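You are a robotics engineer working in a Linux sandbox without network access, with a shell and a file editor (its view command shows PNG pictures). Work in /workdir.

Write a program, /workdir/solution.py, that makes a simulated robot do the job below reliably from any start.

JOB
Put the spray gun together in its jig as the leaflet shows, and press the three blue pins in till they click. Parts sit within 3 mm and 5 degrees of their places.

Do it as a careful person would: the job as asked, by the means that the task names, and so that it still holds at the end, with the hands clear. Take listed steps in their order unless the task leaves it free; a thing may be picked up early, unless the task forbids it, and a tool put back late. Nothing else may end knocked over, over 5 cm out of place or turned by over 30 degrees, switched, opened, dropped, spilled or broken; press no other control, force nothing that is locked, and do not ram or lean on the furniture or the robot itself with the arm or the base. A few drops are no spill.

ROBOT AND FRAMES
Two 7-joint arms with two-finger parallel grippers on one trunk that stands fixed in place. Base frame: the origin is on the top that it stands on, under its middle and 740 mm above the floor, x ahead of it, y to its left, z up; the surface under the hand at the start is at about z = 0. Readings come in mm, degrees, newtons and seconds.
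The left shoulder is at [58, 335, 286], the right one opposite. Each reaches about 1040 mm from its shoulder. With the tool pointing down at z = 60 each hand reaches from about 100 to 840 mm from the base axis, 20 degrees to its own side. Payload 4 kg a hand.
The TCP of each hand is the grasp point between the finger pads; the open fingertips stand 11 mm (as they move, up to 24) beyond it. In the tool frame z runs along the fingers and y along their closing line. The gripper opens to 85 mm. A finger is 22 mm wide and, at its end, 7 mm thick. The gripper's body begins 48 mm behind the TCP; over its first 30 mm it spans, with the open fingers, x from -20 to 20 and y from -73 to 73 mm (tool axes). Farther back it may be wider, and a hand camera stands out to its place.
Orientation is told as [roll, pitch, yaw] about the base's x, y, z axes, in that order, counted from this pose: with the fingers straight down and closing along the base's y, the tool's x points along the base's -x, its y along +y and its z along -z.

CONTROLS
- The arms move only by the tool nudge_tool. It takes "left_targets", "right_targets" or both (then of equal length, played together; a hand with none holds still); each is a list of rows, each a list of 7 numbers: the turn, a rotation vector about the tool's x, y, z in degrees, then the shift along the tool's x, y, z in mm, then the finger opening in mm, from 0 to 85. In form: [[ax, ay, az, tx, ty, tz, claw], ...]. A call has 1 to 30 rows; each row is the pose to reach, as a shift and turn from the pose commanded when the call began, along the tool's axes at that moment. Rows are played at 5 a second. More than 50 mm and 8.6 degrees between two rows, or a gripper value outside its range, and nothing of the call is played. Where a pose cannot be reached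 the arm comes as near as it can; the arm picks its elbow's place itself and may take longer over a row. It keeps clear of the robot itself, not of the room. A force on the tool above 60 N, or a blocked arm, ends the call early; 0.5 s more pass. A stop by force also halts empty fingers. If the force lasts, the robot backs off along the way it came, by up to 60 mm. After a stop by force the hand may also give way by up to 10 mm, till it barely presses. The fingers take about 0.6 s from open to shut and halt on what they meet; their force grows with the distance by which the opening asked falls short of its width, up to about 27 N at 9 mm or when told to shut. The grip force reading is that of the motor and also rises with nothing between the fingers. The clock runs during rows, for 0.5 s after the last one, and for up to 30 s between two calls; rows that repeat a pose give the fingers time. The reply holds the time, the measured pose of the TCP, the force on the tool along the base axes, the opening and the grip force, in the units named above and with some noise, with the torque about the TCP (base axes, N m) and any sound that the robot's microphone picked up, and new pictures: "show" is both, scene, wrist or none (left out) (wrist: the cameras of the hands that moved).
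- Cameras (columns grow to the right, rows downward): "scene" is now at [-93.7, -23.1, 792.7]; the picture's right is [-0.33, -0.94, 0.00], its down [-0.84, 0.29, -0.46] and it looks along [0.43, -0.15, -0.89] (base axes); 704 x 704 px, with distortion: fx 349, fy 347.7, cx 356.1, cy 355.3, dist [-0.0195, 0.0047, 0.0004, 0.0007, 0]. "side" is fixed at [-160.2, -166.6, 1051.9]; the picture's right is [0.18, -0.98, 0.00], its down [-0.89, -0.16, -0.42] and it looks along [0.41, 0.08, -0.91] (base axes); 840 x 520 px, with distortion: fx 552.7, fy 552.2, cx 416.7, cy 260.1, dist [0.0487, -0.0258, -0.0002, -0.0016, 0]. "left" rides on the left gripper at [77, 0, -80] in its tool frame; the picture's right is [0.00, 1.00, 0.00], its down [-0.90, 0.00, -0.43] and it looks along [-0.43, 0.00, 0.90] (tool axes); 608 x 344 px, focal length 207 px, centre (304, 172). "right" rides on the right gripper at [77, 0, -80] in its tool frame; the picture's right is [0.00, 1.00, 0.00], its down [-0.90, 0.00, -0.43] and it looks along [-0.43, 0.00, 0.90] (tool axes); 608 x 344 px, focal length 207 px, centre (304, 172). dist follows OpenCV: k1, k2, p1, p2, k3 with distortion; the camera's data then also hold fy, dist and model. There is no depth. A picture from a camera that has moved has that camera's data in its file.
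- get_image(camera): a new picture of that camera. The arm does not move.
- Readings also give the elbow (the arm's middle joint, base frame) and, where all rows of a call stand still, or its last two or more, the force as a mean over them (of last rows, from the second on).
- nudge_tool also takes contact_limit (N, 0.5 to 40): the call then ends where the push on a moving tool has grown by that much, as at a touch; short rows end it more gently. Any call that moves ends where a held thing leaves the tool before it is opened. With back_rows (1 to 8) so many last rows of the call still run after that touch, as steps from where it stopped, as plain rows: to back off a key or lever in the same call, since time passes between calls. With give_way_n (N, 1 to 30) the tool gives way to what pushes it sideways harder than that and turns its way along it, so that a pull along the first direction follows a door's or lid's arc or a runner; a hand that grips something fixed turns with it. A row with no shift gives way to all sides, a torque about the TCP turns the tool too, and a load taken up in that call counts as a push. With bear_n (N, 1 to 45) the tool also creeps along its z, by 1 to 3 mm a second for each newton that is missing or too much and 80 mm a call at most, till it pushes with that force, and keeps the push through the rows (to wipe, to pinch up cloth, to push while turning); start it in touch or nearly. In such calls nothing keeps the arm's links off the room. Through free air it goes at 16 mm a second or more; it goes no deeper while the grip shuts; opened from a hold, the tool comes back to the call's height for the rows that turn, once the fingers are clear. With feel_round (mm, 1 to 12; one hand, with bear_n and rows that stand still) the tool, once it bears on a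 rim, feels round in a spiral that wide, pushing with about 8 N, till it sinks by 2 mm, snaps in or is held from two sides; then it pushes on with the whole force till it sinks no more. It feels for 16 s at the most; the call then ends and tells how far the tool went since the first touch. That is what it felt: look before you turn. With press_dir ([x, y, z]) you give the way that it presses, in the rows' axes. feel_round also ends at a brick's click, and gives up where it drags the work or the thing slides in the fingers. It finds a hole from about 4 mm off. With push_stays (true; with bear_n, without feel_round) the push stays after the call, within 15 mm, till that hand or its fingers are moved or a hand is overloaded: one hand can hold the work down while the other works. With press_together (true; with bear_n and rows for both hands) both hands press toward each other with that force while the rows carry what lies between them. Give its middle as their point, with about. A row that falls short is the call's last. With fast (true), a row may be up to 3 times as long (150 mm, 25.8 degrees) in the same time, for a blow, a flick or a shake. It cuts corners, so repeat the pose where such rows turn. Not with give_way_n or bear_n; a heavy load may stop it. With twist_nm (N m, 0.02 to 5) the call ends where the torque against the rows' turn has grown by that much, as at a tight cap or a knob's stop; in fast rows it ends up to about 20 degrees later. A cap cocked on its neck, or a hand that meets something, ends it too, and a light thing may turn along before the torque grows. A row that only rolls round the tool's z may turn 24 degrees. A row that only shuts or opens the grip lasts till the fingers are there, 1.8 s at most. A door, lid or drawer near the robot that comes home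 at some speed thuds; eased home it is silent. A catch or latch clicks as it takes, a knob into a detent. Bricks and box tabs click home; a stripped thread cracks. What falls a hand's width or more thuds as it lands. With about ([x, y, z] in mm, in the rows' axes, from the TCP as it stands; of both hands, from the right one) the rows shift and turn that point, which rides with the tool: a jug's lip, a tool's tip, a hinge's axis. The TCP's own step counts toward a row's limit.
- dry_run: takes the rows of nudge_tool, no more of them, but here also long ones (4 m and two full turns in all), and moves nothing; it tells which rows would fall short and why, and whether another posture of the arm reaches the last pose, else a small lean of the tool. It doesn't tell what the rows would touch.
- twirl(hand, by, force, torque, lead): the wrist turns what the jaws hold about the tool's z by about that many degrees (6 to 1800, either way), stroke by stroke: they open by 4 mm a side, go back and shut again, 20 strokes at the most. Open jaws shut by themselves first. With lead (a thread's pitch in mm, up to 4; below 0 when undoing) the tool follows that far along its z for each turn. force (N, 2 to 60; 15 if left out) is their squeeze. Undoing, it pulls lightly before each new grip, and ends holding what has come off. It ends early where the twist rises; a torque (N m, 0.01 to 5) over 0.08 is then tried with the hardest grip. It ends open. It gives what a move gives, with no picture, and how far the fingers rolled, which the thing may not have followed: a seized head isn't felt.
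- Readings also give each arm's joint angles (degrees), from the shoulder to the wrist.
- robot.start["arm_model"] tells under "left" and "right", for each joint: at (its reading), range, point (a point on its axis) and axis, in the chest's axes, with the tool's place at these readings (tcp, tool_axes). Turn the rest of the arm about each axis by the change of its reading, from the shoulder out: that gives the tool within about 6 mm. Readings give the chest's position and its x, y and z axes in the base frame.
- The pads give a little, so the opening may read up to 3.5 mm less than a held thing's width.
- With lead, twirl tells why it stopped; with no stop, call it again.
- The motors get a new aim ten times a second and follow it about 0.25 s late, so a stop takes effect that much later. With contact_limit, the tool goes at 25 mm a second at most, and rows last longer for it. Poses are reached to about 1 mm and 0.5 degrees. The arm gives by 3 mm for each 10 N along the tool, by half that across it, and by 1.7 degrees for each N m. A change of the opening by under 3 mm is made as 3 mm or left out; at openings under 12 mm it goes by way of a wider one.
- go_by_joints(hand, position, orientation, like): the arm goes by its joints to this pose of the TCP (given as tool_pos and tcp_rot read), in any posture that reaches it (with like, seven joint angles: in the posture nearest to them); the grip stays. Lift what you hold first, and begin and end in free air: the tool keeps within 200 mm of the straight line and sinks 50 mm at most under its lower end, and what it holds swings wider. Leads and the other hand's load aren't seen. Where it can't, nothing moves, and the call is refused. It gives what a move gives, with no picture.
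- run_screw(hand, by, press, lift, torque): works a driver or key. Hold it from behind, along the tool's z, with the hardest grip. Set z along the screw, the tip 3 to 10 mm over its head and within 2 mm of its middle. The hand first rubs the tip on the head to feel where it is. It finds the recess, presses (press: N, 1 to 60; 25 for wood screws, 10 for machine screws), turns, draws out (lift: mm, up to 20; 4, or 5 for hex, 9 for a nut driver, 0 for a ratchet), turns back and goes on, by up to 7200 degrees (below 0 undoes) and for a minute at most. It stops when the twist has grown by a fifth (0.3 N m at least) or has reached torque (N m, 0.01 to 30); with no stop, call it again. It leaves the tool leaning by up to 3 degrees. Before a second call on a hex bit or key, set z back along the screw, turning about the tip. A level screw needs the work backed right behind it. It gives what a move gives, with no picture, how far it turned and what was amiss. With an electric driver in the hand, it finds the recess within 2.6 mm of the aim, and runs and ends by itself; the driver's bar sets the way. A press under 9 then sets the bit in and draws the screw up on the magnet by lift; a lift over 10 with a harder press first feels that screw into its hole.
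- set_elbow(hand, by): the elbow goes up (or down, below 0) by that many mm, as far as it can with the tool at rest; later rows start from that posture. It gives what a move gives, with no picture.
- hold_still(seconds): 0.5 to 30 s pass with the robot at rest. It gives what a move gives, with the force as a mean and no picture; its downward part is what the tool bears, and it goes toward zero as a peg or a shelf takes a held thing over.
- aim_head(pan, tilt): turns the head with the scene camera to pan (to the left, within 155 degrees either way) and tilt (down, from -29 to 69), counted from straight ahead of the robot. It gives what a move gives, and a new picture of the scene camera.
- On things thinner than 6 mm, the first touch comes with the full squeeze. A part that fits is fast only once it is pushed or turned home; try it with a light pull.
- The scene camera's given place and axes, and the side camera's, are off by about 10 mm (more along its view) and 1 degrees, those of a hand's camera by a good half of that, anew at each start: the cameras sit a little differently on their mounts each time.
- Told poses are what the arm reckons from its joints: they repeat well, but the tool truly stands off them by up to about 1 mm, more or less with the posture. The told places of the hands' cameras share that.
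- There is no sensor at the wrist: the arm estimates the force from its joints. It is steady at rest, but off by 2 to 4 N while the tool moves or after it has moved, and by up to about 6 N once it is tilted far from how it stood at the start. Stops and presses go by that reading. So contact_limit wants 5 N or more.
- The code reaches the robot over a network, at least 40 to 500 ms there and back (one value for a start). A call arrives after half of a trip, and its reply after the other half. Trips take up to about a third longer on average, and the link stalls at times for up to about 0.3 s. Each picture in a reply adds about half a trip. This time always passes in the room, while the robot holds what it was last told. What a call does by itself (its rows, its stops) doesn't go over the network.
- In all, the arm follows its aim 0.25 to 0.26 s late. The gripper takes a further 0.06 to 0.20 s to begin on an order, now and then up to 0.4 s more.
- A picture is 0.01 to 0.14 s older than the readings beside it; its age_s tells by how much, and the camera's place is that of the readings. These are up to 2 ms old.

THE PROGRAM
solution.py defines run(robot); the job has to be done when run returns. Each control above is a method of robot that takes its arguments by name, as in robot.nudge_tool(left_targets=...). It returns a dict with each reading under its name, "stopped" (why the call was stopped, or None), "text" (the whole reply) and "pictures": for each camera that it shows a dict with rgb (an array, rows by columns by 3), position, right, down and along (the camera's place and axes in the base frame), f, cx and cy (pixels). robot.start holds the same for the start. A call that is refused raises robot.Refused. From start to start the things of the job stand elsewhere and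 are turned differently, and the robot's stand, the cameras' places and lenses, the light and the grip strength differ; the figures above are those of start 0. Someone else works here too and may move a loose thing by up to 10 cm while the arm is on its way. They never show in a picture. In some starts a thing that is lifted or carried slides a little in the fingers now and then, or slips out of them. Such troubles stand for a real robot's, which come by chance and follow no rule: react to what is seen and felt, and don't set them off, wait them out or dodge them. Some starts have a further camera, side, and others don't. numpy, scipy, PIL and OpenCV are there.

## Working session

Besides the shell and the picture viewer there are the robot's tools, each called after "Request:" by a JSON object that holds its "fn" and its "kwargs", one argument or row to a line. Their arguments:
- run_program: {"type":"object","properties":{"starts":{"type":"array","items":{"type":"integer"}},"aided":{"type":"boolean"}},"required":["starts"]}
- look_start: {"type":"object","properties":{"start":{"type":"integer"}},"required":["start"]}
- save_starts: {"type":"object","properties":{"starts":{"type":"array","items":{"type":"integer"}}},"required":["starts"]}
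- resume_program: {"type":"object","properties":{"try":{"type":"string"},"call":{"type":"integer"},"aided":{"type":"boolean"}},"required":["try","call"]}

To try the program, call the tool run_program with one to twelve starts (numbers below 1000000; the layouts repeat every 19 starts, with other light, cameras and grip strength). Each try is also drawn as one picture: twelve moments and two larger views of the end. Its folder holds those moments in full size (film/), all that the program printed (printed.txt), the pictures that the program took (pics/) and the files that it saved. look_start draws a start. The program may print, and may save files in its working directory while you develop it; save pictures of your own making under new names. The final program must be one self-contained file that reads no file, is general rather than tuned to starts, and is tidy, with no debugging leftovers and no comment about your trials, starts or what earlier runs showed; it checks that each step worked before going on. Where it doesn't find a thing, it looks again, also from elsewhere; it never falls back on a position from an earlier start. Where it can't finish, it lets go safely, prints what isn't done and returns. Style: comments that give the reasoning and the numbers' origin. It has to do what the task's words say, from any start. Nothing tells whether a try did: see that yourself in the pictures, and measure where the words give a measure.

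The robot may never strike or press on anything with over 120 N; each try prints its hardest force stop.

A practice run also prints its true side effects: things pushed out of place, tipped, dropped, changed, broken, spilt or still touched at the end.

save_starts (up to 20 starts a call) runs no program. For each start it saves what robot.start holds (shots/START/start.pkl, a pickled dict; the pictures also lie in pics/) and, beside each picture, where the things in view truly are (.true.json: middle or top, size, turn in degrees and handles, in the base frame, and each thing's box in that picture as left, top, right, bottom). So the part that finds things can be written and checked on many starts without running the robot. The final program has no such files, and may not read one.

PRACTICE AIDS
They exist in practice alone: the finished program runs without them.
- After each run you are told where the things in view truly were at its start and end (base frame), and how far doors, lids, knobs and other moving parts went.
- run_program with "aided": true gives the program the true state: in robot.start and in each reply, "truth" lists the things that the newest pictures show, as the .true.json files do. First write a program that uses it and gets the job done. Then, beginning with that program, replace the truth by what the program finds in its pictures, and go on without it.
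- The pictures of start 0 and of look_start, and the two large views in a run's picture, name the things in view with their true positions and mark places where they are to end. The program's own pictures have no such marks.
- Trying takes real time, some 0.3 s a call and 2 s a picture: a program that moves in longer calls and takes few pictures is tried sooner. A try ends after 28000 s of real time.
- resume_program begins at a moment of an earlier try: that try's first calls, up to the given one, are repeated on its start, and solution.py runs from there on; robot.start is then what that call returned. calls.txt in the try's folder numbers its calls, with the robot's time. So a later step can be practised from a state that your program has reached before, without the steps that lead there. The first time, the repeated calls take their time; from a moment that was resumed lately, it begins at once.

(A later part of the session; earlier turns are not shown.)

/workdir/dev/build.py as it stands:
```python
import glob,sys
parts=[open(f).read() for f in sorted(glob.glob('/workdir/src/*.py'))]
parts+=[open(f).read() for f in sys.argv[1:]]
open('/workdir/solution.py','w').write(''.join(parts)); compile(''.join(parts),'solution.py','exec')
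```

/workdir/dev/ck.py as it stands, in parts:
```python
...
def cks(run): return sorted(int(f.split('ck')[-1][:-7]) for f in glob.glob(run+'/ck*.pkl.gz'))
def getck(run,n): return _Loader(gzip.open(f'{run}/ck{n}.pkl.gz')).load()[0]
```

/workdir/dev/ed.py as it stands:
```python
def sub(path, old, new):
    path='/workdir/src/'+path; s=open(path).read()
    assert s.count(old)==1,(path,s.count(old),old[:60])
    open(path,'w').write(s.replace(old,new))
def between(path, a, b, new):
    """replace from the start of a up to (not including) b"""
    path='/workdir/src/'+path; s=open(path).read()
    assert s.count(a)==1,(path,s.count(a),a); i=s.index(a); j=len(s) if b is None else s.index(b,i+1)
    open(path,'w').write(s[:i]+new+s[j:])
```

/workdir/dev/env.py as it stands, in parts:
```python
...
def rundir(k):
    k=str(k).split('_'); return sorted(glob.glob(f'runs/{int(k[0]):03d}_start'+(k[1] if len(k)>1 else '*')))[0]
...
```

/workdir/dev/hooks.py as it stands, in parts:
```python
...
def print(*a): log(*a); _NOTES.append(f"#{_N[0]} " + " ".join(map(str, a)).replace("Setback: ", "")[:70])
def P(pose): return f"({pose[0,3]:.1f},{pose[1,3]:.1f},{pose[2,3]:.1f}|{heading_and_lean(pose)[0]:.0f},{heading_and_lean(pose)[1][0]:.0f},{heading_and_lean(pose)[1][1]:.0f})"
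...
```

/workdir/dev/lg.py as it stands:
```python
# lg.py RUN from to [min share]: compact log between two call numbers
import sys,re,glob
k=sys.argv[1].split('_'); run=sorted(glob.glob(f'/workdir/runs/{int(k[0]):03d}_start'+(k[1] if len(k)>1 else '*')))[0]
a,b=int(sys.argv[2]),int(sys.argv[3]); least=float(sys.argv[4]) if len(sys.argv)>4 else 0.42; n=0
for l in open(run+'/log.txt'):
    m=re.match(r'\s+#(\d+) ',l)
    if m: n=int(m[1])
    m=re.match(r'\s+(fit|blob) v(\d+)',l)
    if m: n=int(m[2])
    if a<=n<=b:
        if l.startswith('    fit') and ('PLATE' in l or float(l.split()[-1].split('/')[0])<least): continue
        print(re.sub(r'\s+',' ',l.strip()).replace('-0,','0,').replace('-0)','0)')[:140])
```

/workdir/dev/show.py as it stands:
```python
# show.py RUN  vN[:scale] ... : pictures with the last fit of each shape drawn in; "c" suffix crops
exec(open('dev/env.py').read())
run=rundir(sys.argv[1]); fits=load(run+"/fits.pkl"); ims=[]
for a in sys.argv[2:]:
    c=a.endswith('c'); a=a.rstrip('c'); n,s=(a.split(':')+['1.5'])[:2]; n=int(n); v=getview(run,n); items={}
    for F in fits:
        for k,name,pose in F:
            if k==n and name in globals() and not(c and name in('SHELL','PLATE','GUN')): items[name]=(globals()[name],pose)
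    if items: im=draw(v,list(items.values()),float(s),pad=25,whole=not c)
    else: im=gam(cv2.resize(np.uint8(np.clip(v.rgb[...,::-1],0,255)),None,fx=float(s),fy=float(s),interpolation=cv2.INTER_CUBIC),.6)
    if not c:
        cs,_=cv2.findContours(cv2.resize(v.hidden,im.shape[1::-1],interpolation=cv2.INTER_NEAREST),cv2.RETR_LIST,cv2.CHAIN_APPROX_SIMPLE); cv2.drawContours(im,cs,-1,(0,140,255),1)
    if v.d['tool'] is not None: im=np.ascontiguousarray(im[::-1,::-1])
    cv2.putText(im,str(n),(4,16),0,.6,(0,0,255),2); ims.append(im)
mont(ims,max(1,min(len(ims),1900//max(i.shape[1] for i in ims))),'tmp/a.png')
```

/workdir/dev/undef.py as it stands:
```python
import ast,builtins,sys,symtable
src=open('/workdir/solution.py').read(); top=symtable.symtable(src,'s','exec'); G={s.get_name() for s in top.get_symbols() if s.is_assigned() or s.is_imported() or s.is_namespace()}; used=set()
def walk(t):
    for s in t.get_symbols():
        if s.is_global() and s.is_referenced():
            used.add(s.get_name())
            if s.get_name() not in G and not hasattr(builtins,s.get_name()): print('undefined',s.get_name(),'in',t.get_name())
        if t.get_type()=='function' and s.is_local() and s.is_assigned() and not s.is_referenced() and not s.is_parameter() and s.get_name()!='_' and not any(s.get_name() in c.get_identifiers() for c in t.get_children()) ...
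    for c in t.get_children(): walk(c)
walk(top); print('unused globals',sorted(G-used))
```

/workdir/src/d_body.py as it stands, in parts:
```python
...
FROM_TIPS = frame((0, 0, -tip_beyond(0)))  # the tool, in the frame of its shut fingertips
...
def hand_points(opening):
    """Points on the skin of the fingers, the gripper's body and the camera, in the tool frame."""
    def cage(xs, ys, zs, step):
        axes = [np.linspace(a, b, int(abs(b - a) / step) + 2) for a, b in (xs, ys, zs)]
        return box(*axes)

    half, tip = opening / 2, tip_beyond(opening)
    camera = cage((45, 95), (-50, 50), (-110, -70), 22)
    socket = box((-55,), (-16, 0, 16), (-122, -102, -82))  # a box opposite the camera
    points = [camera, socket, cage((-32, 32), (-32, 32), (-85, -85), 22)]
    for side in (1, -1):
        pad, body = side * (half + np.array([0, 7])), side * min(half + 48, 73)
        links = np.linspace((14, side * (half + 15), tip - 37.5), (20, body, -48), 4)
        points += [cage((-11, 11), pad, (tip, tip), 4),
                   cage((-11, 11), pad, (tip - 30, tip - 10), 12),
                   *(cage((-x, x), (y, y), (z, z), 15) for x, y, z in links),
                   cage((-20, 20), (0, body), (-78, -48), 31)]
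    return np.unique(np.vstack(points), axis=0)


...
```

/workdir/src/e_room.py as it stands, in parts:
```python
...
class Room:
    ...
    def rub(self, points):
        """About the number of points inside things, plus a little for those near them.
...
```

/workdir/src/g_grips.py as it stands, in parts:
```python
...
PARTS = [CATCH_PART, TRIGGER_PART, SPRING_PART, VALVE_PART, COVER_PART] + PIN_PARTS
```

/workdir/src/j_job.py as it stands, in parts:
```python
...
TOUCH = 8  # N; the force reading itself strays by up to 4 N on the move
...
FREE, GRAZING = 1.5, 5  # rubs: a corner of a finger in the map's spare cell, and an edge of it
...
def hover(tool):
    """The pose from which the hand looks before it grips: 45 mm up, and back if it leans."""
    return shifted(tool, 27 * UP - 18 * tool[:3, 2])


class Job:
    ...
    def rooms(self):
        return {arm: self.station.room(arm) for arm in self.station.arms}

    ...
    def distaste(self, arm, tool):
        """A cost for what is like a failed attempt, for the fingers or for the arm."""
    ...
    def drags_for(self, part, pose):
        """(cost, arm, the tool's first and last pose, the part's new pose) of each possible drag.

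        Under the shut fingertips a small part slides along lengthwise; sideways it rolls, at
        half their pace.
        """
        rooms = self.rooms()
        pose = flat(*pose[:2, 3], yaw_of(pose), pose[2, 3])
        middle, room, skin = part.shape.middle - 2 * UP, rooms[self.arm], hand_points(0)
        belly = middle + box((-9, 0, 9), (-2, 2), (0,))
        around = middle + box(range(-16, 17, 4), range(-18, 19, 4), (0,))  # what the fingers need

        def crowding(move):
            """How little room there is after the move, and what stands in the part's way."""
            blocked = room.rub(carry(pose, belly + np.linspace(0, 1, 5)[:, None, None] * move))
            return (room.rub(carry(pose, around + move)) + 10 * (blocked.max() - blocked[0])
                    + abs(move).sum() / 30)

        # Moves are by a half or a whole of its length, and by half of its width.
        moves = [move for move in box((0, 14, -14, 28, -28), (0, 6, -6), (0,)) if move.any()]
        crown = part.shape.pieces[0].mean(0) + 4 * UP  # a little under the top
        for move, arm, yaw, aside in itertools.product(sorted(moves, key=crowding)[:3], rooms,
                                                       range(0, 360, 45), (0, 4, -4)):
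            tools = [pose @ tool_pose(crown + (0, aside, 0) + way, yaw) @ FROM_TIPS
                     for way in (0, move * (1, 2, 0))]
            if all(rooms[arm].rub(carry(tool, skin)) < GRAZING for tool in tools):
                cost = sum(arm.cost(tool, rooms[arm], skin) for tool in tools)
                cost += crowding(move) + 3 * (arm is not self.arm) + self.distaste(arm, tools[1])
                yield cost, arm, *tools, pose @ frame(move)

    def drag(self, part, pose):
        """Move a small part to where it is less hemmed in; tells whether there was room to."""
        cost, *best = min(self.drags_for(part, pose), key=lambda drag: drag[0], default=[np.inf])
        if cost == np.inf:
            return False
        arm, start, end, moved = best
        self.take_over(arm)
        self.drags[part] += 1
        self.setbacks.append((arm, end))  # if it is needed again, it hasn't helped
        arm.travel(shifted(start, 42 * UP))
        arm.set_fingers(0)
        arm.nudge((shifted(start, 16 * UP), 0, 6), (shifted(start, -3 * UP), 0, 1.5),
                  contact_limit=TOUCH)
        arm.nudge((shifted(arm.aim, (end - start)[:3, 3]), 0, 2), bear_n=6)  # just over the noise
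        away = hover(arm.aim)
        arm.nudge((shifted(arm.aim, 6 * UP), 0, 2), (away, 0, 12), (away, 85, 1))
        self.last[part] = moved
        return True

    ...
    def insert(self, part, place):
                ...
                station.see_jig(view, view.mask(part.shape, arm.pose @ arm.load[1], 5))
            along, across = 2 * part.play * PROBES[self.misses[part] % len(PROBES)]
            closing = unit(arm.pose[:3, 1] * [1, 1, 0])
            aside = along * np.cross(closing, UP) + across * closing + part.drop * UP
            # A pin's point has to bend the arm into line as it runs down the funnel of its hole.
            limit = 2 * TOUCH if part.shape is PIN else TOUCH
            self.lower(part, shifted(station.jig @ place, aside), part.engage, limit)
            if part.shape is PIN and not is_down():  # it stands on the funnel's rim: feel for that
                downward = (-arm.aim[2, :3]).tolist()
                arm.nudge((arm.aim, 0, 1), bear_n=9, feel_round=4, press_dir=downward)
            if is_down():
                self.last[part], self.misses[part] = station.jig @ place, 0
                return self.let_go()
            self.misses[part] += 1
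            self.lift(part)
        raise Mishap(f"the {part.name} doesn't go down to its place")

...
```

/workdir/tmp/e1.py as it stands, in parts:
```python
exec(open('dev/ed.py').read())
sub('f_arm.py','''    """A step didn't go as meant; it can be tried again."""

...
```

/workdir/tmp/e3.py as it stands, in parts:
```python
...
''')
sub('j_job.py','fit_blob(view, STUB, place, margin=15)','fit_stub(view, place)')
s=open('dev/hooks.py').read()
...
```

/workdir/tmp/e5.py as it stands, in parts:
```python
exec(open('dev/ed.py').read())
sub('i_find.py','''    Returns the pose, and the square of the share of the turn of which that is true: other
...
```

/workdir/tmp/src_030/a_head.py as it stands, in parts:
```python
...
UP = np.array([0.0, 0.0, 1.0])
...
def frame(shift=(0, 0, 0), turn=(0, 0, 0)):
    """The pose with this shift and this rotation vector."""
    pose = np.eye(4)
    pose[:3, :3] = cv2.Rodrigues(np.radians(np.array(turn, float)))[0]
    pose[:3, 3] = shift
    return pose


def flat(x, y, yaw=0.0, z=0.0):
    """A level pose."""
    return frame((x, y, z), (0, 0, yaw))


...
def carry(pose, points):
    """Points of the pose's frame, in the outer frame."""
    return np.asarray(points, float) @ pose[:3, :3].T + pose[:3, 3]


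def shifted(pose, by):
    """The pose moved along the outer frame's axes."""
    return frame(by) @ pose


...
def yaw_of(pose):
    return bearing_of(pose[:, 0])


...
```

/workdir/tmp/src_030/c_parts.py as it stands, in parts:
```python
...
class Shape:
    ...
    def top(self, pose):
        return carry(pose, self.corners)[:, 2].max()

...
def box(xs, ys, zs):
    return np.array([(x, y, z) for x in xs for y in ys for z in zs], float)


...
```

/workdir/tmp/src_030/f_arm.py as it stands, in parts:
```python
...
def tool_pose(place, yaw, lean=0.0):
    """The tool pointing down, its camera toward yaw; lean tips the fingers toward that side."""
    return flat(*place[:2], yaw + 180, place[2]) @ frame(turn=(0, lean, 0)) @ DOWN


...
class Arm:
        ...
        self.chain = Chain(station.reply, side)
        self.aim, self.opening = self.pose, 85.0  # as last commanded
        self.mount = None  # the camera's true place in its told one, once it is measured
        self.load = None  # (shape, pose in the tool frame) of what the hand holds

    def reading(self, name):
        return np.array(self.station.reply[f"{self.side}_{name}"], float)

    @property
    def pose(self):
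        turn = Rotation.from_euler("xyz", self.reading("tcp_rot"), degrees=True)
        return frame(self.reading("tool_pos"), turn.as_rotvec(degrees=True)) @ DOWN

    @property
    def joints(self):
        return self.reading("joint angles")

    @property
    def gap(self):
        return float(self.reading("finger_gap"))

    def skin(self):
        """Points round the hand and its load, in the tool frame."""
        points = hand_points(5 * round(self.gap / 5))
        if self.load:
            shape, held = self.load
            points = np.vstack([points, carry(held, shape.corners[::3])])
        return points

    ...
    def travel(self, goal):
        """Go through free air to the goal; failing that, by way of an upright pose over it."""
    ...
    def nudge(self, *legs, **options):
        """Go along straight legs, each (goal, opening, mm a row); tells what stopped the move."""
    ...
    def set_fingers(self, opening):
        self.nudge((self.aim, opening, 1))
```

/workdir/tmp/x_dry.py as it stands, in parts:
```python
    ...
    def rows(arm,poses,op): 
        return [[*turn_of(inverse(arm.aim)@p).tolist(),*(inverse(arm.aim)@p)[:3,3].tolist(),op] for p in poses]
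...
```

```bash
cd /workdir && python3 dev/build.py dev/hooks.py; python3 dev/undef.py | tail -5; df -h /workdir | tail -1
```

```text
unused local ahead hand_over
unused local end lower
unused local rooms clear_ways
unused local limit clear_ways
unused globals ['_HELD', '_K', '_os', '_time', 'restore', 'toppled']
/dev/vda        252G   18G   64G  22% /
```

Request:
{"fn": "run_program", "kwargs": {
  "starts": [79,80,81,82,83,84,85,86,87,145,164],
  "aided": true
}}

```text
start 79: the program ran to its end; ended at 585 s after 188 calls; force stops 0; side effects: none; picture: runs/035_start79/film.png
truly, at the start (base frame, mm): safety catch middle [226.0, -46.0, 10.0], turned -39.0 degrees; trigger middle [193.0, -191.0, 10.0], turned 160.0 degrees; gun valve middle [374.0, 79.0, 10.0], turned -92.0 degrees; gun cover middle [205.0, -502.0, 7.0], turned 14.0 degrees; trigger spring middle [359.0, 107.0, 25.0], turned -108.0 degrees; push pin middle [380.0, -59.0, 6.0], turned -135.0 degrees; push pin middle [325.0, 216.0, 6.0], turned 153.0 degrees; push pin middle [166.0, 78.0, 6.0], turned 174.0 degrees; leaflet middle [610.0, -220.0, 133.0], turned -94.0 degrees; gun shell middle [364.0, -199.0, 20.0], turned -90.0 degrees; pump manifold middle [440.0, 330.0, 28.0], turned -90.0 degrees; plunger seal middle [340.0, 277.0, 5.0], turned -90.0 degrees; parts block middle [338.0, 114.0, 11.0], turned -108.0 degrees; plunger seal middle [340.0, 341.0, 5.0], turned -90.0 degrees; brass ring middle [270.0, 277.0, 5.0], turned -90.0 degrees; brass ring middle [270.0, 341.0, 5.0], turned -90.0 degrees
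truly, at the end (base frame, mm): safety catch middle [298.0, -226.0, 19.0], turned -90.0 degrees; trigger middle [354.0, -198.0, 20.0], turned -90.0 degrees; gun valve middle [349.0, -177.0, 20.0], turned -90.0 degrees; gun cover middle [364.0, -199.0, 27.0], turned -90.0 degrees; trigger spring middle [419.0, -178.0, 20.0], turned -90.0 degrees; push pin middle [422.0, -125.0, 26.0], turned 114.0 degrees; push pin middle [298.0, -277.0, 25.0], turned 92.0 degrees; push pin middle [428.0, -261.0, 25.0], turned 128.0 degrees; brass ring middle [270.0, 405.0, 5.0], turned -90.0 degrees; plunger seal middle [340.0, 405.0, 5.0], turned -90.0 degrees
#74 the valve isn't where it was. | #188 The spray gun is put together. [585s]

start 80: the program ran to its end; ended at 578 s after 208 calls; force stops 0; side effects: none; picture: runs/035_start80/film.png
truly, at the start (base frame, mm): safety catch middle [122.0, 219.0, 10.0], turned 76.0 degrees; trigger middle [340.0, 43.0, 10.0], turned -77.0 degrees; gun valve middle [377.0, 95.0, 10.0], turned -90.0 degrees; gun cover middle [295.0, -458.0, 7.0], turned 172.0 degrees; trigger spring middle [414.0, 173.0, 25.0], turned -87.0 degrees; push pin middle [163.0, -131.0, 6.0], turned 63.0 degrees; push pin middle [101.0, 118.0, 6.0], turned 128.0 degrees; push pin middle [377.0, 274.0, 6.0], turned -67.0 degrees; leaflet middle [602.0, -132.0, 133.0], turned -90.0 degrees; gun shell middle [364.0, -149.0, 20.0], turned -90.0 degrees; pump manifold middle [440.0, 380.0, 28.0], turned -90.0 degrees; leaflet middle [629.0, 620.0, 133.0], turned -90.0 degrees; plunger seal middle [340.0, 455.0, 5.0], turned -90.0 degrees; plunger seal middle [340.0, 391.0, 5.0], turned -90.0 degrees; parts block middle [392.0,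 172.0, 11.0], turned -87.0 degrees; plunger seal middle [340.0, 327.0, 5.0], turned -90.0 degrees
truly, at the end (base frame, mm): safety catch middle [298.0, -176.0, 19.0], turned -90.0 degrees; trigger middle [355.0, -147.0, 20.0], turned -90.0 degrees; gun valve middle [349.0, -127.0, 20.0], turned -90.0 degrees; gun cover middle [365.0, -148.0, 27.0], turned -90.0 degrees; trigger spring middle [419.0, -127.0, 20.0], turned -89.0 degrees; push pin middle [423.0, -74.0, 26.0], turned 92.0 degrees; push pin middle [429.0, -210.0, 25.0], turned 132.0 degrees; push pin middle [299.0, -227.0, 25.0], turned -16.0 degrees; ceramic plunger middle [340.0, 785.0, 20.0], turned -90.0 degrees; brass ring middle [270.0, 455.0, 5.0], turned -90.0 degrees; ceramic plunger middle [340.0, 843.0, 20.0], turned -90.0 degrees; plunger seal middle [340.0, 455.0, 5.0], turned -90.0 degrees; brass ring middle [270.0, 391.0, 5.0], turned -90.0 degrees; ceramic plunger middle [340.0, 901.0, 20.0], turned -90.0 degrees
#125 stopped (right hand): the held thing left the tool. | #208 The spray gun is put together. [578s]

start 81: the program ran to its end; ended at 723 s after 258 calls; force stops 0; side effects: none; picture: runs/035_start81/film.png
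truly, at the start (base frame, mm): safety catch middle [355.0, 234.0, 10.0], turned -20.0 degrees; trigger middle [109.0, -8.0, 10.0], turned -30.0 degrees; gun valve middle [327.0, 95.0, 10.0], turned -90.0 degrees; gun cover middle [285.0, -426.0, 7.0], turned -117.0 degrees; trigger spring middle [335.0, 111.0, 25.0], turned -64.0 degrees; push pin middle [230.0, 250.0, 6.0], turned 161.0 degrees; push pin middle [182.0, -34.0, 6.0], turned 121.0 degrees; push pin middle [463.0, 244.0, 6.0], turned -93.0 degrees; leaflet middle [551.0, -78.0, 133.0], turned -92.0 degrees; gun shell middle [314.0, -149.0, 20.0], turned -90.0 degrees; pump manifold middle [390.0, 380.0, 28.0], turned -90.0 degrees; leaflet middle [579.0, 620.0, 133.0], turned -90.0 degrees; parts block middle [315.0, 102.0, 11.0], turned -64.0 degrees; plunger seal middle [290.0, 391.0, 5.0], turned -90.0 degrees; plunger seal middle [290.0, 327.0, 5.0], turned -90.0 degrees; plunger seal middle [290.0, 455.0, 5.0], turned -90.0 degrees
truly, at the end (base frame, mm): safety catch middle [248.0, -176.0, 19.0], turned -90.0 degrees; trigger middle [305.0, -148.0, 20.0], turned -90.0 degrees; gun valve middle [300.0, -127.0, 20.0], turned -90.0 degrees; gun cover middle [314.0, -149.0, 27.0], turned -90.0 degrees; trigger spring middle [370.0, -129.0, 20.0], turned -90.0 degrees; push pin middle [373.0, -75.0, 25.0], turned 152.0 degrees; push pin middle [248.0, -227.0, 25.0], turned 76.0 degrees; push pin middle [378.0, -211.0, 25.0], turned 143.0 degrees; ceramic plunger middle [290.0, 785.0, 20.0], turned -90.0 degrees; brass ring middle [220.0, 455.0, 5.0], turned -90.0 degrees; ceramic plunger middle [290.0, 843.0, 20.0], turned -90.0 degrees; plunger seal middle [290.0, 455.0, 5.0], turned -90.0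 degrees; brass ring middle [220.0, 391.0, 5.0], turned -90.0 degrees; ceramic plunger middle [290.0, 901.0, 20.0], turned -90.0 degrees; plunger seal middle [290.0, 391.0, 5.0], turned -90.0 degrees
#83 stopped (right hand): the held thing left the tool. | #129 the cover isn't where it was. | #257 The spray gun is put together. [723s]

start 82: the program ran to its end; ended at 625 s after 221 calls; force stops 0; side effects: none; picture: runs/035_start82/film.png
truly, at the start (base frame, mm): safety catch middle [218.0, 24.0, 10.0], turned 117.0 degrees; trigger middle [355.0, 134.0, 10.0], turned -91.0 degrees; gun valve middle [400.0, 165.0, 10.0], turned -89.0 degrees; gun cover middle [307.0, -383.0, 7.0], turned 136.0 degrees; trigger spring middle [329.0, 222.0, 25.0], turned -90.0 degrees; push pin middle [177.0, 294.0, 6.0], turned 2.0 degrees; push pin middle [493.0, 3.0, 6.0], turned -97.0 degrees; push pin middle [145.0, 79.0, 6.0], turned -104.0 degrees; leaflet middle [621.0, -91.0, 133.0], turned -92.0 degrees; gun shell middle [364.0, -99.0, 20.0], turned -90.0 degrees; pump manifold middle [440.0, 430.0, 28.0], turned -90.0 degrees; parts block middle [307.0, 222.0, 11.0], turned -90.0 degrees; plunger seal middle [340.0, 377.0, 5.0], turned -90.0 degrees; plunger seal middle [340.0, 441.0, 5.0], turned -90.0 degrees; brass ring middle [270.0, 377.0, 5.0], turned -90.0 degrees; brass ring middle [270.0, 441.0, 5.0], turned -90.0 degrees
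truly, at the end (base frame, mm): safety catch middle [297.0, -125.0, 19.0], turned -91.0 degrees; trigger middle [354.0, -98.0, 20.0], turned -91.0 degrees; gun valve middle [349.0, -77.0, 20.0], turned -91.0 degrees; gun cover middle [364.0, -99.0, 27.0], turned -91.0 degrees; trigger spring middle [421.0, -79.0, 20.0], turned -91.0 degrees; push pin middle [297.0, -176.0, 25.0], turned -19.0 degrees; push pin middle [424.0, -26.0, 25.0], turned 142.0 degrees; push pin middle [427.0, -162.0, 25.0], turned 74.0 degrees; brass ring middle [270.0, 505.0, 5.0], turned -90.0 degrees; plunger seal middle [340.0, 505.0, 5.0], turned -90.0 degrees; brass ring middle [270.0, 441.0, 5.0], turned -90.0 degrees; plunger seal middle [340.0, 441.0, 5.0], turned -90.0 degrees; brass ring middle [270.0, 377.0, 5.0], turned -90.0 degrees
#73 the valve doesn't seem to sit right. | #220 The spray gun is put together. [624s]

start 83: the program ran to its end; ended at 599 s after 212 calls; force stops 0; side effects: none; picture: runs/035_start83/film.png
truly, at the start (base frame, mm): safety catch middle [209.0, 172.0, 10.0], turned 1.0 degrees; trigger middle [235.0, -25.0, 10.0], turned -89.0 degrees; gun valve middle [377.0, 45.0, 10.0], turned -90.0 degrees; gun cover middle [352.0, -504.0, 7.0], turned -30.0 degrees; trigger spring middle [387.0, 125.0, 25.0], turned -90.0 degrees; push pin middle [512.0, 209.0, 6.0], turned 88.0 degrees; push pin middle [232.0, 23.0, 6.0], turned 155.0 degrees; push pin middle [530.0, 57.0, 6.0], turned -89.0 degrees; leaflet middle [596.0, -184.0, 133.0], turned -89.0 degrees; parts block middle [365.0, 125.0, 11.0], turned -90.0 degrees; pump manifold middle [440.0, 330.0, 28.0], turned -90.0 degrees; plunger seal middle [340.0,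 277.0, 5.0], turned -90.0 degrees; gun shell middle [364.0, -199.0, 20.0], turned -90.0 degrees; brass ring middle [270.0, 277.0, 5.0], turned -90.0 degrees; plunger seal middle [340.0, 341.0, 5.0], turned -90.0 degrees; brass ring middle [270.0, 341.0, 5.0], turned -90.0 degrees
truly, at the end (base frame, mm): safety catch middle [298.0, -227.0, 19.0], turned -90.0 degrees; trigger middle [354.0, -199.0, 20.0], turned -90.0 degrees; gun valve middle [349.0, -178.0, 20.0], turned -90.0 degrees; gun cover middle [365.0, -199.0, 27.0], turned -90.0 degrees; trigger spring middle [421.0, -179.0, 20.0], turned -89.0 degrees; push pin middle [298.0, -278.0, 25.0], turned 98.0 degrees; push pin middle [423.0, -125.0, 25.0], turned 78.0 degrees; push pin middle [428.0, -261.0, 25.0], turned 132.0 degrees; brass ring middle [270.0, 405.0, 5.0], turned -90.0 degrees; plunger seal middle [340.0, 405.0, 5.0], turned -90.0 degrees
#101 the pin 1 isn't where it was. | #145 NODRAG pin 2 | #145 no hand can take the pin 2 as it lies. | #212 The spray gun is put together. [599s]

start 84: the program ran to its end; ended at 742 s after 252 calls; force stops 0; side effects: none; picture: runs/035_start84/film.png
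truly, at the start (base frame, mm): safety catch middle [105.0, 0.0, 10.0], turned -144.0 degrees; trigger middle [263.0, 24.0, 10.0], turned 89.0 degrees; gun valve middle [392.0, 163.0, 10.0], turned -98.0 degrees; gun cover middle [320.0, -436.0, 7.0], turned 40.0 degrees; trigger spring middle [402.0, 184.0, 25.0], turned -65.0 degrees; push pin middle [252.0, 331.0, 6.0], turned -65.0 degrees; push pin middle [156.0, -71.0, 6.0], turned -34.0 degrees; push pin middle [191.0, 86.0, 6.0], turned -107.0 degrees; leaflet middle [629.0, -100.0, 133.0], turned -90.0 degrees; gun shell middle [364.0, -99.0, 20.0], turned -90.0 degrees; parts block middle [382.0, 175.0, 11.0], turned -65.0 degrees; plunger seal middle [340.0, 377.0, 5.0], turned -90.0 degrees; pump manifold middle [440.0, 430.0, 28.0], turned -90.0 degrees; brass ring middle [270.0, 377.0, 5.0], turned -90.0 degrees; plunger seal middle [340.0, 441.0, 5.0], turned -90.0 degrees; brass ring middle [270.0, 441.0, 5.0], turned -90.0 degrees
truly, at the end (base frame, mm): safety catch middle [298.0, -126.0, 19.0], turned -91.0 degrees; trigger middle [355.0, -98.0, 20.0], turned -91.0 degrees; gun valve middle [350.0, -77.0, 20.0], turned -90.0 degrees; gun cover middle [365.0, -99.0, 27.0], turned -90.0 degrees; trigger spring middle [420.0, -79.0, 20.0], turned -90.0 degrees; push pin middle [299.0, -177.0, 25.0], turned -59.0 degrees; push pin middle [423.0, -25.0, 25.0], turned 154.0 degrees; push pin middle [429.0, -161.0, 25.0], turned -177.0 degrees; brass ring middle [270.0, 505.0, 5.0], turned -90.0 degrees; plunger seal middle [340.0, 505.0, 5.0], turned -90.0 degrees; brass ring middle [270.0, 441.0, 5.0], turned -90.0 degrees; ceramic plunger middle [340.0, 835.0, 20.0], turned -90.0 degrees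; plunger seal middle [340.0, 441.0, 5.0], turned -90.0 degrees; brass ring middle [270.0, 377.0, 5.0], turned -90.0 degrees; ceramic plunger middle [340.0, 893.0, 20.0], turned -90.0 degrees
#109 the cover slipped out of the fingers. | #252 The spray gun is put together. [742s]

start 85: the program ran to its end; ended at 562 s after 196 calls; force stops 0; side effects: none; picture: runs/035_start85/film.png
truly, at the start (base frame, mm): safety catch middle [146.0, -152.0, 10.0], turned 37.0 degrees; trigger middle [296.0, -15.0, 10.0], turned -97.0 degrees; gun valve middle [377.0, -5.0, 10.0], turned -90.0 degrees; gun cover middle [228.0, -461.0, 7.0], turned 86.0 degrees; trigger spring middle [370.0, 94.0, 25.0], turned -81.0 degrees; push pin middle [173.0, -51.0, 6.0], turned 41.0 degrees; push pin middle [140.0, 121.0, 6.0], turned 151.0 degrees; push pin middle [211.0, -177.0, 6.0], turned 175.0 degrees; leaflet middle [605.0, -297.0, 133.0], turned -87.0 degrees; gun shell middle [364.0, -249.0, 20.0], turned -90.0 degrees; parts block middle [348.0, 90.0, 11.0], turned -81.0 degrees; pump manifold middle [440.0, 280.0, 28.0], turned -90.0 degrees; plunger seal middle [340.0, 227.0, 5.0], turned -90.0 degrees; plunger seal middle [340.0, 291.0, 5.0], turned -90.0 degrees; brass ring middle [270.0, 227.0, 5.0], turned -90.0 degrees; brass ring middle [270.0, 291.0, 5.0], turned -90.0 degrees
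truly, at the end (base frame, mm): safety catch middle [298.0, -276.0, 19.0], turned -92.0 degrees; trigger middle [354.0, -248.0, 20.0], turned -91.0 degrees; gun valve middle [350.0, -228.0, 20.0], turned -90.0 degrees; gun cover middle [364.0, -249.0, 27.0], turned -90.0 degrees; trigger spring middle [420.0, -228.0, 20.0], turned -90.0 degrees; push pin middle [423.0, -176.0, 25.0], turned 108.0 degrees; push pin middle [298.0, -327.0, 26.0], turned 69.0 degrees; push pin middle [428.0, -312.0, 26.0], turned -112.0 degrees; ceramic plunger middle [340.0, 685.0, 20.0], turned -90.0 degrees; ceramic plunger middle [340.0, 743.0, 20.0], turned -90.0 degrees
#196 The spray gun is put together. [562s]

start 86: the program ran to its end; ended at 483 s after 179 calls; force stops 0; side effects: none; picture: runs/035_start86/film.png
truly, at the start (base frame, mm): safety catch middle [392.0, 200.0, 10.0], turned -9.0 degrees; trigger middle [159.0, -68.0, 10.0], turned -46.0 degrees; gun valve middle [373.0, 37.0, 10.0], turned -92.0 degrees; gun cover middle [326.0, -462.0, 7.0], turned -158.0 degrees; trigger spring middle [410.0, 73.0, 25.0], turned -109.0 degrees; push pin middle [93.0, 57.0, 6.0], turned 153.0 degrees; push pin middle [214.0, 219.0, 6.0], turned 30.0 degrees; push pin middle [499.0, -112.0, 6.0], turned -65.0 degrees; pump manifold middle [440.0, 330.0, 28.0], turned -90.0 degrees; plunger seal middle [340.0, 341.0, 5.0], turned -90.0 degrees; plunger seal middle [340.0, 405.0, 5.0], turned -90.0 degrees; plunger seal middle [340.0, 277.0, 5.0], turned -90.0 degrees; leaflet middle [629.0, -200.0, 133.0], turned -90.0 degrees; leaflet middle [629.0, 570.0, 133.0], turned -90.0 degrees; gun shell middle [364.0, -199.0, 20.0], turned -90.0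 degrees; brass ring middle [270.0, 341.0, 5.0], turned -90.0 degrees
truly, at the end (base frame, mm): safety catch middle [298.0, -226.0, 19.0], turned -89.0 degrees; trigger middle [354.0, -198.0, 20.0], turned -91.0 degrees; gun valve middle [350.0, -177.0, 20.0], turned -90.0 degrees; gun cover middle [365.0, -199.0, 27.0], turned -90.0 degrees; trigger spring middle [420.0, -178.0, 20.0], turned -90.0 degrees; push pin middle [43.0, -39.0, 6.0], turned 0.0 degrees; push pin middle [428.0, -261.0, 25.0], turned -106.0 degrees; push pin middle [423.0, -125.0, 25.0], turned 149.0 degrees; ceramic plunger middle [340.0, 735.0, 20.0], turned -90.0 degrees; brass ring middle [270.0, 405.0, 5.0], turned -90.0 degrees; plunger seal middle [340.0, 405.0, 5.0], turned -90.0 degrees
#142 stopped (right hand): the held thing left the tool. | #146 NODRAG pin 3 | #146 no hand can take the pin 3 as it lies. | #148 NODRAG pin 3 | #148 no hand can take the pin 3 as it lies. | #164 NODRAG pin 3 | #164 no hand can take the pin 3 as it lies. | #166 NODRAG pin 3 | #166 no hand can take the pin 3 as it lies. | #168 NODRAG pin 3 | #168 no hand can take the pin 3 as it lies. | #170 NODRAG pin 3 | #170 no hand can take the pin 3 as it lies. | #172 NODRAG pin 3 | #172 no hand can take the pin 3 as it lies. | #174 NODRAG pin 3 | #174 no hand can take the pin 3 as it lies. | #176 NODRAG pin 3 | #176 no hand can take the pin 3 as it lies. | #178 Not done: pin 3. [483s]

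start 87: the program ran to its end; ended at 501 s after 183 calls; force stops 0; side effects: none; picture: runs/035_start87/film.png
truly, at the start (base frame, mm): safety catch middle [169.0, 239.0, 10.0], turned 97.0 degrees; trigger middle [369.0, 120.0, 10.0], turned -109.0 degrees; gun valve middle [382.0, 137.0, 10.0], turned -88.0 degrees; gun cover middle [362.0, -406.0, 7.0], turned 16.0 degrees; trigger spring middle [422.0, 232.0, 25.0], turned -90.0 degrees; push pin middle [103.0, -11.0, 6.0], turned 32.0 degrees; push pin middle [238.0, 254.0, 6.0], turned 95.0 degrees; push pin middle [211.0, 81.0, 6.0], turned -19.0 degrees; pump manifold middle [440.0, 430.0, 28.0], turned -90.0 degrees; gun shell middle [364.0, -99.0, 20.0], turned -90.0 degrees; plunger seal middle [340.0, 441.0, 5.0], turned -90.0 degrees; plunger seal middle [340.0, 505.0, 5.0], turned -90.0 degrees; plunger seal middle [340.0, 377.0, 5.0], turned -90.0 degrees; leaflet middle [607.0, -135.0, 133.0], turned -89.0 degrees; leaflet middle [629.0, 670.0, 133.0], turned -90.0 degrees; brass ring middle [270.0, 441.0, 5.0], turned -90.0 degrees
truly, at the end (base frame, mm): safety catch middle [298.0, -125.0, 19.0], turned -91.0 degrees; trigger middle [354.0, -98.0, 20.0], turned -91.0 degrees; gun valve middle [349.0, -77.0, 20.0], turned -91.0 degrees; gun cover middle [364.0, -98.0, 27.0], turned -90.0 degrees; trigger spring middle [420.0, -78.0, 20.0], turned -90.0 degrees; push pin middle [428.0, -161.0, 25.0], turned 53.0 degrees; push pin middle [298.0, -176.0, 25.0], turned -53.0 degrees; push pin middle [424.0, -25.0, 25.0], turned 176.0 degrees; brass ring middle [270.0, 505.0, 5.0], turned -90.0 degrees; plunger seal middle [340.0, 505.0, 5.0], turned -90.0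 degrees; brass ring middle [270.0, 441.0, 5.0], turned -90.0 degrees; ceramic plunger middle [340.0, 835.0, 20.0], turned -90.0 degrees; plunger seal middle [340.0, 441.0, 5.0], turned -90.0 degrees; brass ring middle [270.0, 377.0, 5.0], turned -90.0 degrees; ceramic plunger middle [340.0, 893.0, 20.0], turned -90.0 degrees
#131 the pin 2 isn't where it was. | #183 The spray gun is put together. [501s]

start 145: the program ran to its end; ended at 915 s after 327 calls; force stops 0; side effects: none; picture: runs/035_start145/film.png
truly, at the start (base frame, mm): safety catch middle [622.0, 123.0, 10.0], turned -6.0 degrees; trigger middle [791.0, 228.0, 10.0], turned 121.0 degrees; gun valve middle [745.0, -77.0, 10.0], turned -180.0 degrees; gun cover middle [209.0, 59.0, 7.0], turned -157.0 degrees; trigger spring middle [797.0, -57.0, 25.0], turned 167.0 degrees; push pin middle [712.0, 146.0, 6.0], turned 131.0 degrees; push pin middle [617.0, -83.0, 7.0], turned -30.0 degrees; push pin middle [716.0, -264.0, 6.0], turned -115.0 degrees; leaflet middle [465.0, -318.0, 133.0], turned -177.0 degrees; gun shell middle [501.0, -64.0, 20.0], turned -180.0 degrees
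truly, at the end (base frame, mm): safety catch middle [475.0, 2.0, 19.0], turned 179.0 degrees; trigger middle [502.0, -54.0, 20.0], turned 180.0 degrees; gun valve middle [524.0, -49.0, 20.0], turned 180.0 degrees; gun cover middle [502.0, -64.0, 27.0], turned 180.0 degrees; trigger spring middle [522.0, -120.0, 20.0], turned -180.0 degrees; push pin middle [576.0, -123.0, 26.0], turned 84.0 degrees; push pin middle [440.0, -128.0, 25.0], turned -123.0 degrees; push pin middle [424.0, 2.0, 25.0], turned -91.0 degrees; leaflet middle [465.0, -340.0, 133.0], turned 177.0 degrees; gun shell middle [502.0, -64.0, 20.0], turned 180.0 degrees
#122 the cover slipped out of the fingers. | #149 the cover doesn't go down to its place. | #203 NODRAG pin 2 | #203 no hand can take the pin 2 as it lies. | #212 DRAG pin 2 | #256 DRAG pin 3 | #280 stopped (right hand): the held thing left the tool. | #324 The spray gun is put together. [915s]

start 164: the program ran to its end; ended at 855 s after 277 calls; force stops 0; side effects: none; picture: runs/035_start164/film.png
truly, at the start (base frame, mm): safety catch middle [622.0, 123.0, 10.0], turned -6.0 degrees; trigger middle [791.0, 228.0, 10.0], turned 121.0 degrees; gun valve middle [745.0, -77.0, 10.0], turned 180.0 degrees; gun cover middle [209.0, 59.0, 7.0], turned -157.0 degrees; trigger spring middle [796.0, -57.0, 25.0], turned 167.0 degrees; push pin middle [712.0, 146.0, 6.0], turned 131.0 degrees; push pin middle [617.0, -83.0, 7.0], turned -30.0 degrees; push pin middle [715.0, -264.0, 6.0], turned -115.0 degrees; leaflet middle [464.0, -318.0, 133.0], turned -177.0 degrees; gun shell middle [501.0, -64.0, 20.0], turned -180.0 degrees
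truly, at the end (base frame, mm): safety catch middle [474.0, 2.0, 19.0], turned -180.0 degrees; trigger middle [502.0, -54.0, 20.0], turned 179.0 degrees; gun valve middle [523.0, -49.0, 20.0], turned 180.0 degrees; gun cover middle [502.0, -64.0, 27.0], turned 180.0 degrees; trigger spring middle [522.0, -120.0, 20.0], turned 180.0 degrees; push pin middle [575.0, -123.0, 25.0], turned 156.0 degrees; push pin middle [439.0, -128.0, 25.0], turned -135.0 degrees; push pin middle [423.0, 2.0, 25.0], turned -102.0 degrees; leaflet middle [464.0, -318.0, 133.0], turned -177.0 degrees; gun shell middle [502.0, -64.0, 20.0], turned 180.0 degrees
#56 stopped (left hand): the held thing left the tool. | #115 the valve slipped out of the fingers. | #141 stopped (right hand): the held thing left the tool. | #205 DRAG pin 2 | #237 DRAG pin 3 | #273 The spray gun is put together. [855s]
```

```bash
cd /workdir && python3 dev/lg.py 35_86 130 148 2 | grep -v "blob\|sits"; echo; grep -n -B4 "TRUTH leaflet" runs/035_start145/log.txt | grep -v "fit v" | cut -c1-190 | head -50; python3 dev/show.py 35_86 146:1.5
```

```text
#130 348s r nu (430.8,-261.1,63.1|90,0,0) gap 0.0 F[0, -1, -1] TOUCH snap
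TRUTH push pin [428, -261, 25, -106, 1]
#131 350s r nu (429.4,-259.6,98.0|90,0,0) gap 84.8 F[0, -1, -3]
===== pin 3 at call 131
options (109.5,44.8,5.8|[ 0. 0. 148.5]) 120 rD0:3.3 rD1:4.1 lD0:8.6 lD1:9.7 rub 2.6
#132 365s r go (127.8,69.2,63.8|30,0,25) q[58,46,-17,95,-5,59,141]
options (105.4,51.4,6.5|[ -6.8 1.7 152.3]) 0 rD0:2.7 rD1:5.8 lD0:8.3 lD1:11.3 rub 0.0
#134 368s r go (218.0,116.8,93.3|-28,0,55) q[31,55,-15,94,-44,63,141]
#136 370s r go (125.8,40.1,61.8|-27,0,55) q[22,56,-26,118,-46,42,153]
#138 375s r nu (113.5,46.9,22.8|-28,0,60) gap 25.7 F[0, -2, -3]
#139 377s r nu (113.5,46.8,22.8|-28,0,60) gap 11.9 F[0, -2, -3]
TRUTH push pin [93, 57, 6, -120, 90]
#140 379s r nu (113.5,46.2,70.4|-28,0,60) gap 11.9 F[0, -1, -4] off[-0. -1. -1.3]
TRUTH push pin [93, 56, 54, -121, 90]
#141 382s r go (180.9,-73.0,62.0|268,-36,21) q[27,41,1,129,-51,48,110] stopped (right hand): the held thing left the tool; the commanded pos
TRUTH push pin [44, -38, 6, 7, 90]
#142 384s r nu (181.0,-73.2,112.5|268,-36,21) gap 0.0 F[1, 0, -4]
TRUTH push pin [44, -38, 6, 0, 90]
TRAVEL FAILED 140 (310.0,-289.1,85.3|130,0,-30) stopped (right hand): the held thing left the tool
Setback: stopped (right hand): the held thing left the tool.
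#143 385s r nu (181.0,-73.1,112.4|268,-36,21) gap 5.9 F[1, 0, -4]
#144 388s r nu (191.1,-79.7,153.0|269,-36,21) gap 84.8 F[1, -2, -4]
===== pin 3 at call 144
options (150.6,-65.5,5.8|[0. 0. 0.]) 120 rF5:15.7 rF8:15.7 rF2:16.0 rF12:16.8 rub 0.0
#145 392s r go (199.1,-65.7,63.7|0,0,25) q[31,37,-18,119,-11,43,142]
options (43.4,-24.1,6.5|[ 3.8 3.5 -93.7]) 0 rD0:inf rD1:inf lD0:inf lD1:inf rub 296.2
NODRAG pin 3
dragged from (43.4,-24.1,6.5|[ 3.8 3.5 -93.7]) to (43.4,-24.1,6.5|[ 3.8 3.5 -93.7])
Setback: no hand can take the pin 3 as it lies.
===== pin 3 at call 146
options (43.4,-24.1,6.5|[ 3.8 3.5 -93.7]) 120 rD0:inf rD1:inf lD0:inf lD1:inf rub 296.2
#147 395s r go (101.6,-37.8,39.0|0,0,55) q[29,59,-23,111,-22,55,152]
options (44.2,-24.8,6.4|[ 3.2 3. -93.4]) 0 rD0:inf rD1:inf lD0:inf lD1:inf rub 287.5
NODRAG pin 3
dragged from (44.2,-24.8,6.4|[ 3.2 3. -93.4]) to (44.2,-24.8,6.4|[ 3.2 3. -93.4])
Setback: no hand can take the pin 3 as it lies.
===== pin 3 at call 148
options (44.2,-24.8,6.4|[ 3.2 3. -93.4]) 120 lF84:48.7 rD0:inf rD1:inf lD0:inf rub 20.3

540-    options (720.9,-252.3,6.6|[   5.7    3.7 -113.8]) 0 rF9:56.8 rD0:inf rD1:inf lD0:inf rub 6.6
541-  #251 725s r go (707.3,-150.6,87.5|144,0,13) q[26,56,12,61,1,57,-56]  
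542-  #252 727s r go (716.2,-254.2,77.6|156,0,0) q[7,60,0,50,0,70,-30]  
543:      TRUTH leaflet [465, -340, 133, 177, 0]
```

View /workdir/tmp/a.png

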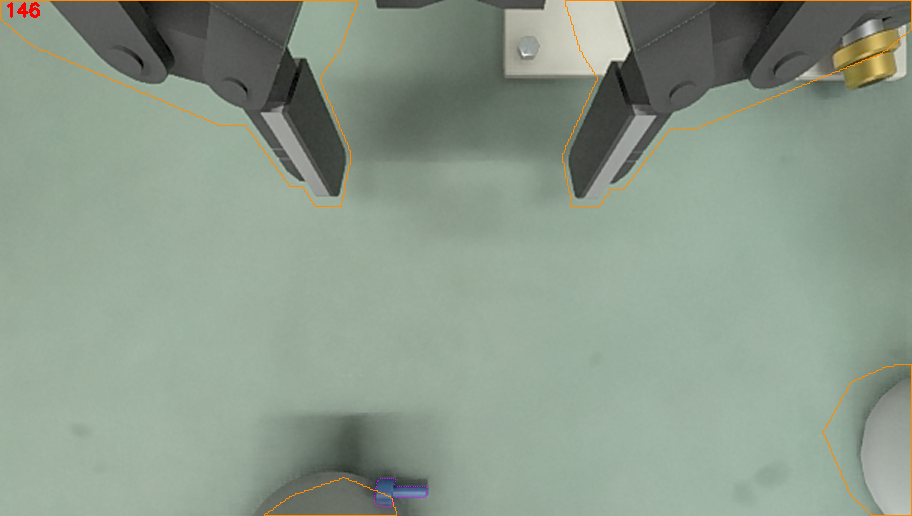

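```bash
cd /workdir && cat > tmp/e.py <<'E'
exec(open('dev/ed.py').read())
between('j_job.py','''        crown = part.shape.pieces[0].mean(0) + 4 * UP''','''    def drag(self, part, pose):''','''        # The tips press a little under the top.  Where the hand has no room to stand upright,
        # they press with their lower edge, on a pin's head or else on its shaft.
        crowns = [piece.mean(0) + (piece[:, 2].max() - 1.5) * UP for piece in part.shape.pieces]
        touches = [(crowns[0] + (0, aside, 0), 0) for aside in (0, 4, -4)]
        touches += itertools.product(crowns, (30, 55))
        for move, arm, yaw, (spot, lean) in itertools.product(
                sorted(moves, key=crowding)[:3], rooms, range(0, 360, 45), touches):
            edge = frame((11 * np.sign(lean), 0, 0)) @ FROM_TIPS
            tools = [pose @ tool_pose(spot + way, yaw, lean) @ edge for way in (0, move * (1, 2, 0))]
            if all(rooms[arm].rub(carry(tool, skin)) < GRAZING for tool in tools):
                cost = sum(arm.cost(tool, rooms[arm], skin) for tool in (hover(tools[0]), *tools))
                cost += crowding(move) + 3 * (arm is not self.arm) + self.distaste(arm, tools[1])
                yield cost + (lean + spot[0]) / 8, arm, *tools, pose @ frame(move)

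''')
sub('j_job.py','''        arm.travel(shifted(start, 42 * UP))
        arm.set_fingers(0)
        arm.nudge((shifted(start, 16 * UP), 0, 6), (shifted(start, -3 * UP), 0, 1.5),
                  contact_limit=TOUCH)
        arm.nudge((shifted(arm.aim, (end - start)[:3, 3]), 0, 2), bear_n=6)  # just over the noise
        away = hover(arm.aim)
        arm.nudge((shifted(arm.aim, 6 * UP), 0, 2), (away, 0, 12), (away, 85, 1))
''','''        arm.set_fingers(0)  # they stay shut till the hand is back in the open
        arm.travel(hover(start))
        arm.nudge((shifted(start, 16 * UP), 0, 6), (shifted(start, -3 * UP), 0, 1.5),
                  contact_limit=TOUCH)
        arm.nudge((shifted(arm.aim, (end - start)[:3, 3]), 0, 2), press_dir=arm.downward,
                  bear_n=6)  # just over the noise
        arm.nudge((shifted(arm.aim, 6 * UP), 0, 2), (hover(arm.aim), 0, 12))
''')
sub('j_job.py','''                downward = (-arm.aim[2, :3]).tolist()
                arm.nudge((arm.aim, 0, 1), bear_n=9, feel_round=4, press_dir=downward)
''','''                arm.nudge((arm.aim, 0, 1), bear_n=9, feel_round=4, press_dir=arm.downward)
''')
sub('f_arm.py','''    def skin(self):
''','''    @property
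    def downward(self):
        """In the axes of the next call's rows."""
        return (-self.aim[2, :3]).tolist()

    def skin(self):
''')
sub('d_body.py','''                   cage((-20, 20), (0, body), (-78, -48), 31)]
''','''                   cage((-20, 20), (0, body), (-78, -48), 31),
                   box((-12, 12), (side * (62 + half / 4),), (-64,))]  # the knuckle
''')
E
python3 tmp/e.py; sed -n '/def drags_for/,/def lift/p' src/j_job.py; cat > tmp/q.py <<'E'
exec(open('dev/ck.py').read())
for r,n in (('35_86',146),('35_145',256),('35_145',203),('35_83',145),('33_67',158)):
    run=rundir(r); k=min(cks(run),key=lambda c:abs(c-n)); job=getck(run,k); job.station.heights=None
    part=next(p for p in PARTS if p not in job.station.fitted)
    pose=job.last.get(part)
    if r=='35_145' and n==256: part=PARTS[7]; pose=flat(720.9,-252.3,-113.8,6.6)
    if pose is None: print(r,k,'no pose'); continue
    t=time.time(); D=sorted(job.drags_for(part,pose),key=lambda d:d[0]); print(r,k,part.name,pose[:3,3],round(yaw_of(pose)),len(D),round(time.time()-t,1))
    for c,arm,a,b,m in D[:4]: print('  ',round(c,1),arm.side,P(a),P(b),round(job.rooms()[arm].rub(carry(a,hand_points(0))),1))
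E
python3 tmp/q.py
```

```text
    def drags_for(self, part, pose):
        """(cost, arm, the tool's first and last pose, the part's new pose) of each possible drag.

        Under the shut fingertips a small part slides along lengthwise; sideways it rolls, at
        half their pace.
        """
        rooms = self.rooms()
        pose = flat(*pose[:2, 3], yaw_of(pose), pose[2, 3])
        middle, room, skin = part.shape.middle - 2 * UP, rooms[self.arm], hand_points(0)
        belly = middle + box((-9, 0, 9), (-2, 2), (0,))
        around = middle + box(range(-16, 17, 4), range(-18, 19, 4), (0,))  # what the fingers need

        def crowding(move):
            """How little room there is after the move, and what stands in the part's way."""
            blocked = room.rub(carry(pose, belly + np.linspace(0, 1, 5)[:, None, None] * move))
            return (room.rub(carry(pose, around + move)) + 10 * (blocked.max() - blocked[0])
                    + abs(move).sum() / 30)

        # Moves are by a half or a whole of its length, and by half of its width.
        moves = [move for move in box((0, 14, -14, 28, -28), (0, 6, -6), (0,)) if move.any()]
        # The tips press a little under the top.  Where the hand has no room to stand upright,
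        # they press with their lower edge, on a pin's head or else on its shaft.
        crowns = [piece.mean(0) + (piece[:, 2].max() - 1.5) * UP for piece in part.shape.pieces]
        touches = [(crowns[0] + (0, aside, 0), 0) for aside in (0, 4, -4)]
        touches += itertools.product(crowns, (30, 55))
        for move, arm, yaw, (spot, lean) in itertools.product(
                sorted(moves, key=crowding)[:3], rooms, range(0, 360, 45), touches):
            edge = frame((11 * np.sign(lean), 0, 0)) @ FROM_TIPS
            tools = [pose @ tool_pose(spot + way, yaw, lean) @ edge for way in (0, move * (1, 2, 0))]
            if all(rooms[arm].rub(carry(tool, skin)) < GRAZING for tool in tools):
                cost = sum(arm.cost(tool, rooms[arm], skin) for tool in (hover(tools[0]), *tools))
                cost += crowding(move) + 3 * (arm is not self.arm) + self.distaste(arm, tools[1])
                yield cost + (lean + spot[0]) / 8, arm, *tools, pose @ frame(move)

    def drag(self, part, pose):
        """Move a small part to where it is less hemmed in; tells whether there was room to."""
        cost, *best = min(self.drags_for(part, pose), key=lambda drag: drag[0], default=[np.inf])
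        if cost == np.inf:
            return False
        arm, start, end, moved = best
        self.take_over(arm)
        self.drags[part] += 1
        self.setbacks.append((arm, end))  # if it is needed again, it hasn't helped
        arm.set_fingers(0)  # they stay shut till the hand is back in the open
        arm.travel(hover(start))
        arm.nudge((shifted(start, 16 * UP), 0, 6), (shifted(start, -3 * UP), 0, 1.5),
                  contact_limit=TOUCH)
        arm.nudge((shifted(arm.aim, (end - start)[:3, 3]), 0, 2), press_dir=arm.downward,
                  bear_n=6)  # just over the noise
        arm.nudge((shifted(arm.aim, 6 * UP), 0, 2), (hover(arm.aim), 0, 12))
        self.last[part] = moved
        return True

    def lift(self, part):
35_86 146 pin 3 [ 43.42 -24.07   6.45] -94 0 0.2
35_145 247 pin 3 [ 720.9 -252.3    6.6] -114 0 0.2
35_145 203 pin 2 [627.23 -74.02   6.43] -139 114 0.4
   29.0 left (610.4,-86.1,33.6|176,-0,30) (618.2,-95.3,33.6|176,-0,30) 0.4
   30.1 left (611.2,-84.4,33.6|131,-0,30) (619.0,-93.6,33.6|131,-0,30) 1.2
   30.7 left (624.8,-73.8,37.0|86,-0,30) (632.6,-82.9,37.0|86,-0,30) 1.2
   30.9 left (613.0,-83.9,33.6|86,-0,30) (620.8,-93.0,33.6|86,-0,30) 0.3
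35_83 145 pin 2 [530.03  69.65   5.73] -89 0 0.2
33_67 158 spring [ 405.58 -159.21   15.5 ] -91 230 0.9
   28.8 left (409.6,-159.3,42.8|89,0,0) (398.3,-131.0,42.8|89,0,0) 0.6
   28.8 left (409.6,-159.3,42.8|268,0,0) (398.3,-131.0,42.8|268,0,0) 0.6
   30.1 left (409.6,-159.3,42.8|44,0,0) (398.3,-131.0,42.8|44,0,0) 1.0
   30.1 left (409.6,-159.3,42.8|224,0,0) (398.3,-131.0,42.8|224,0,0) 1.0
```

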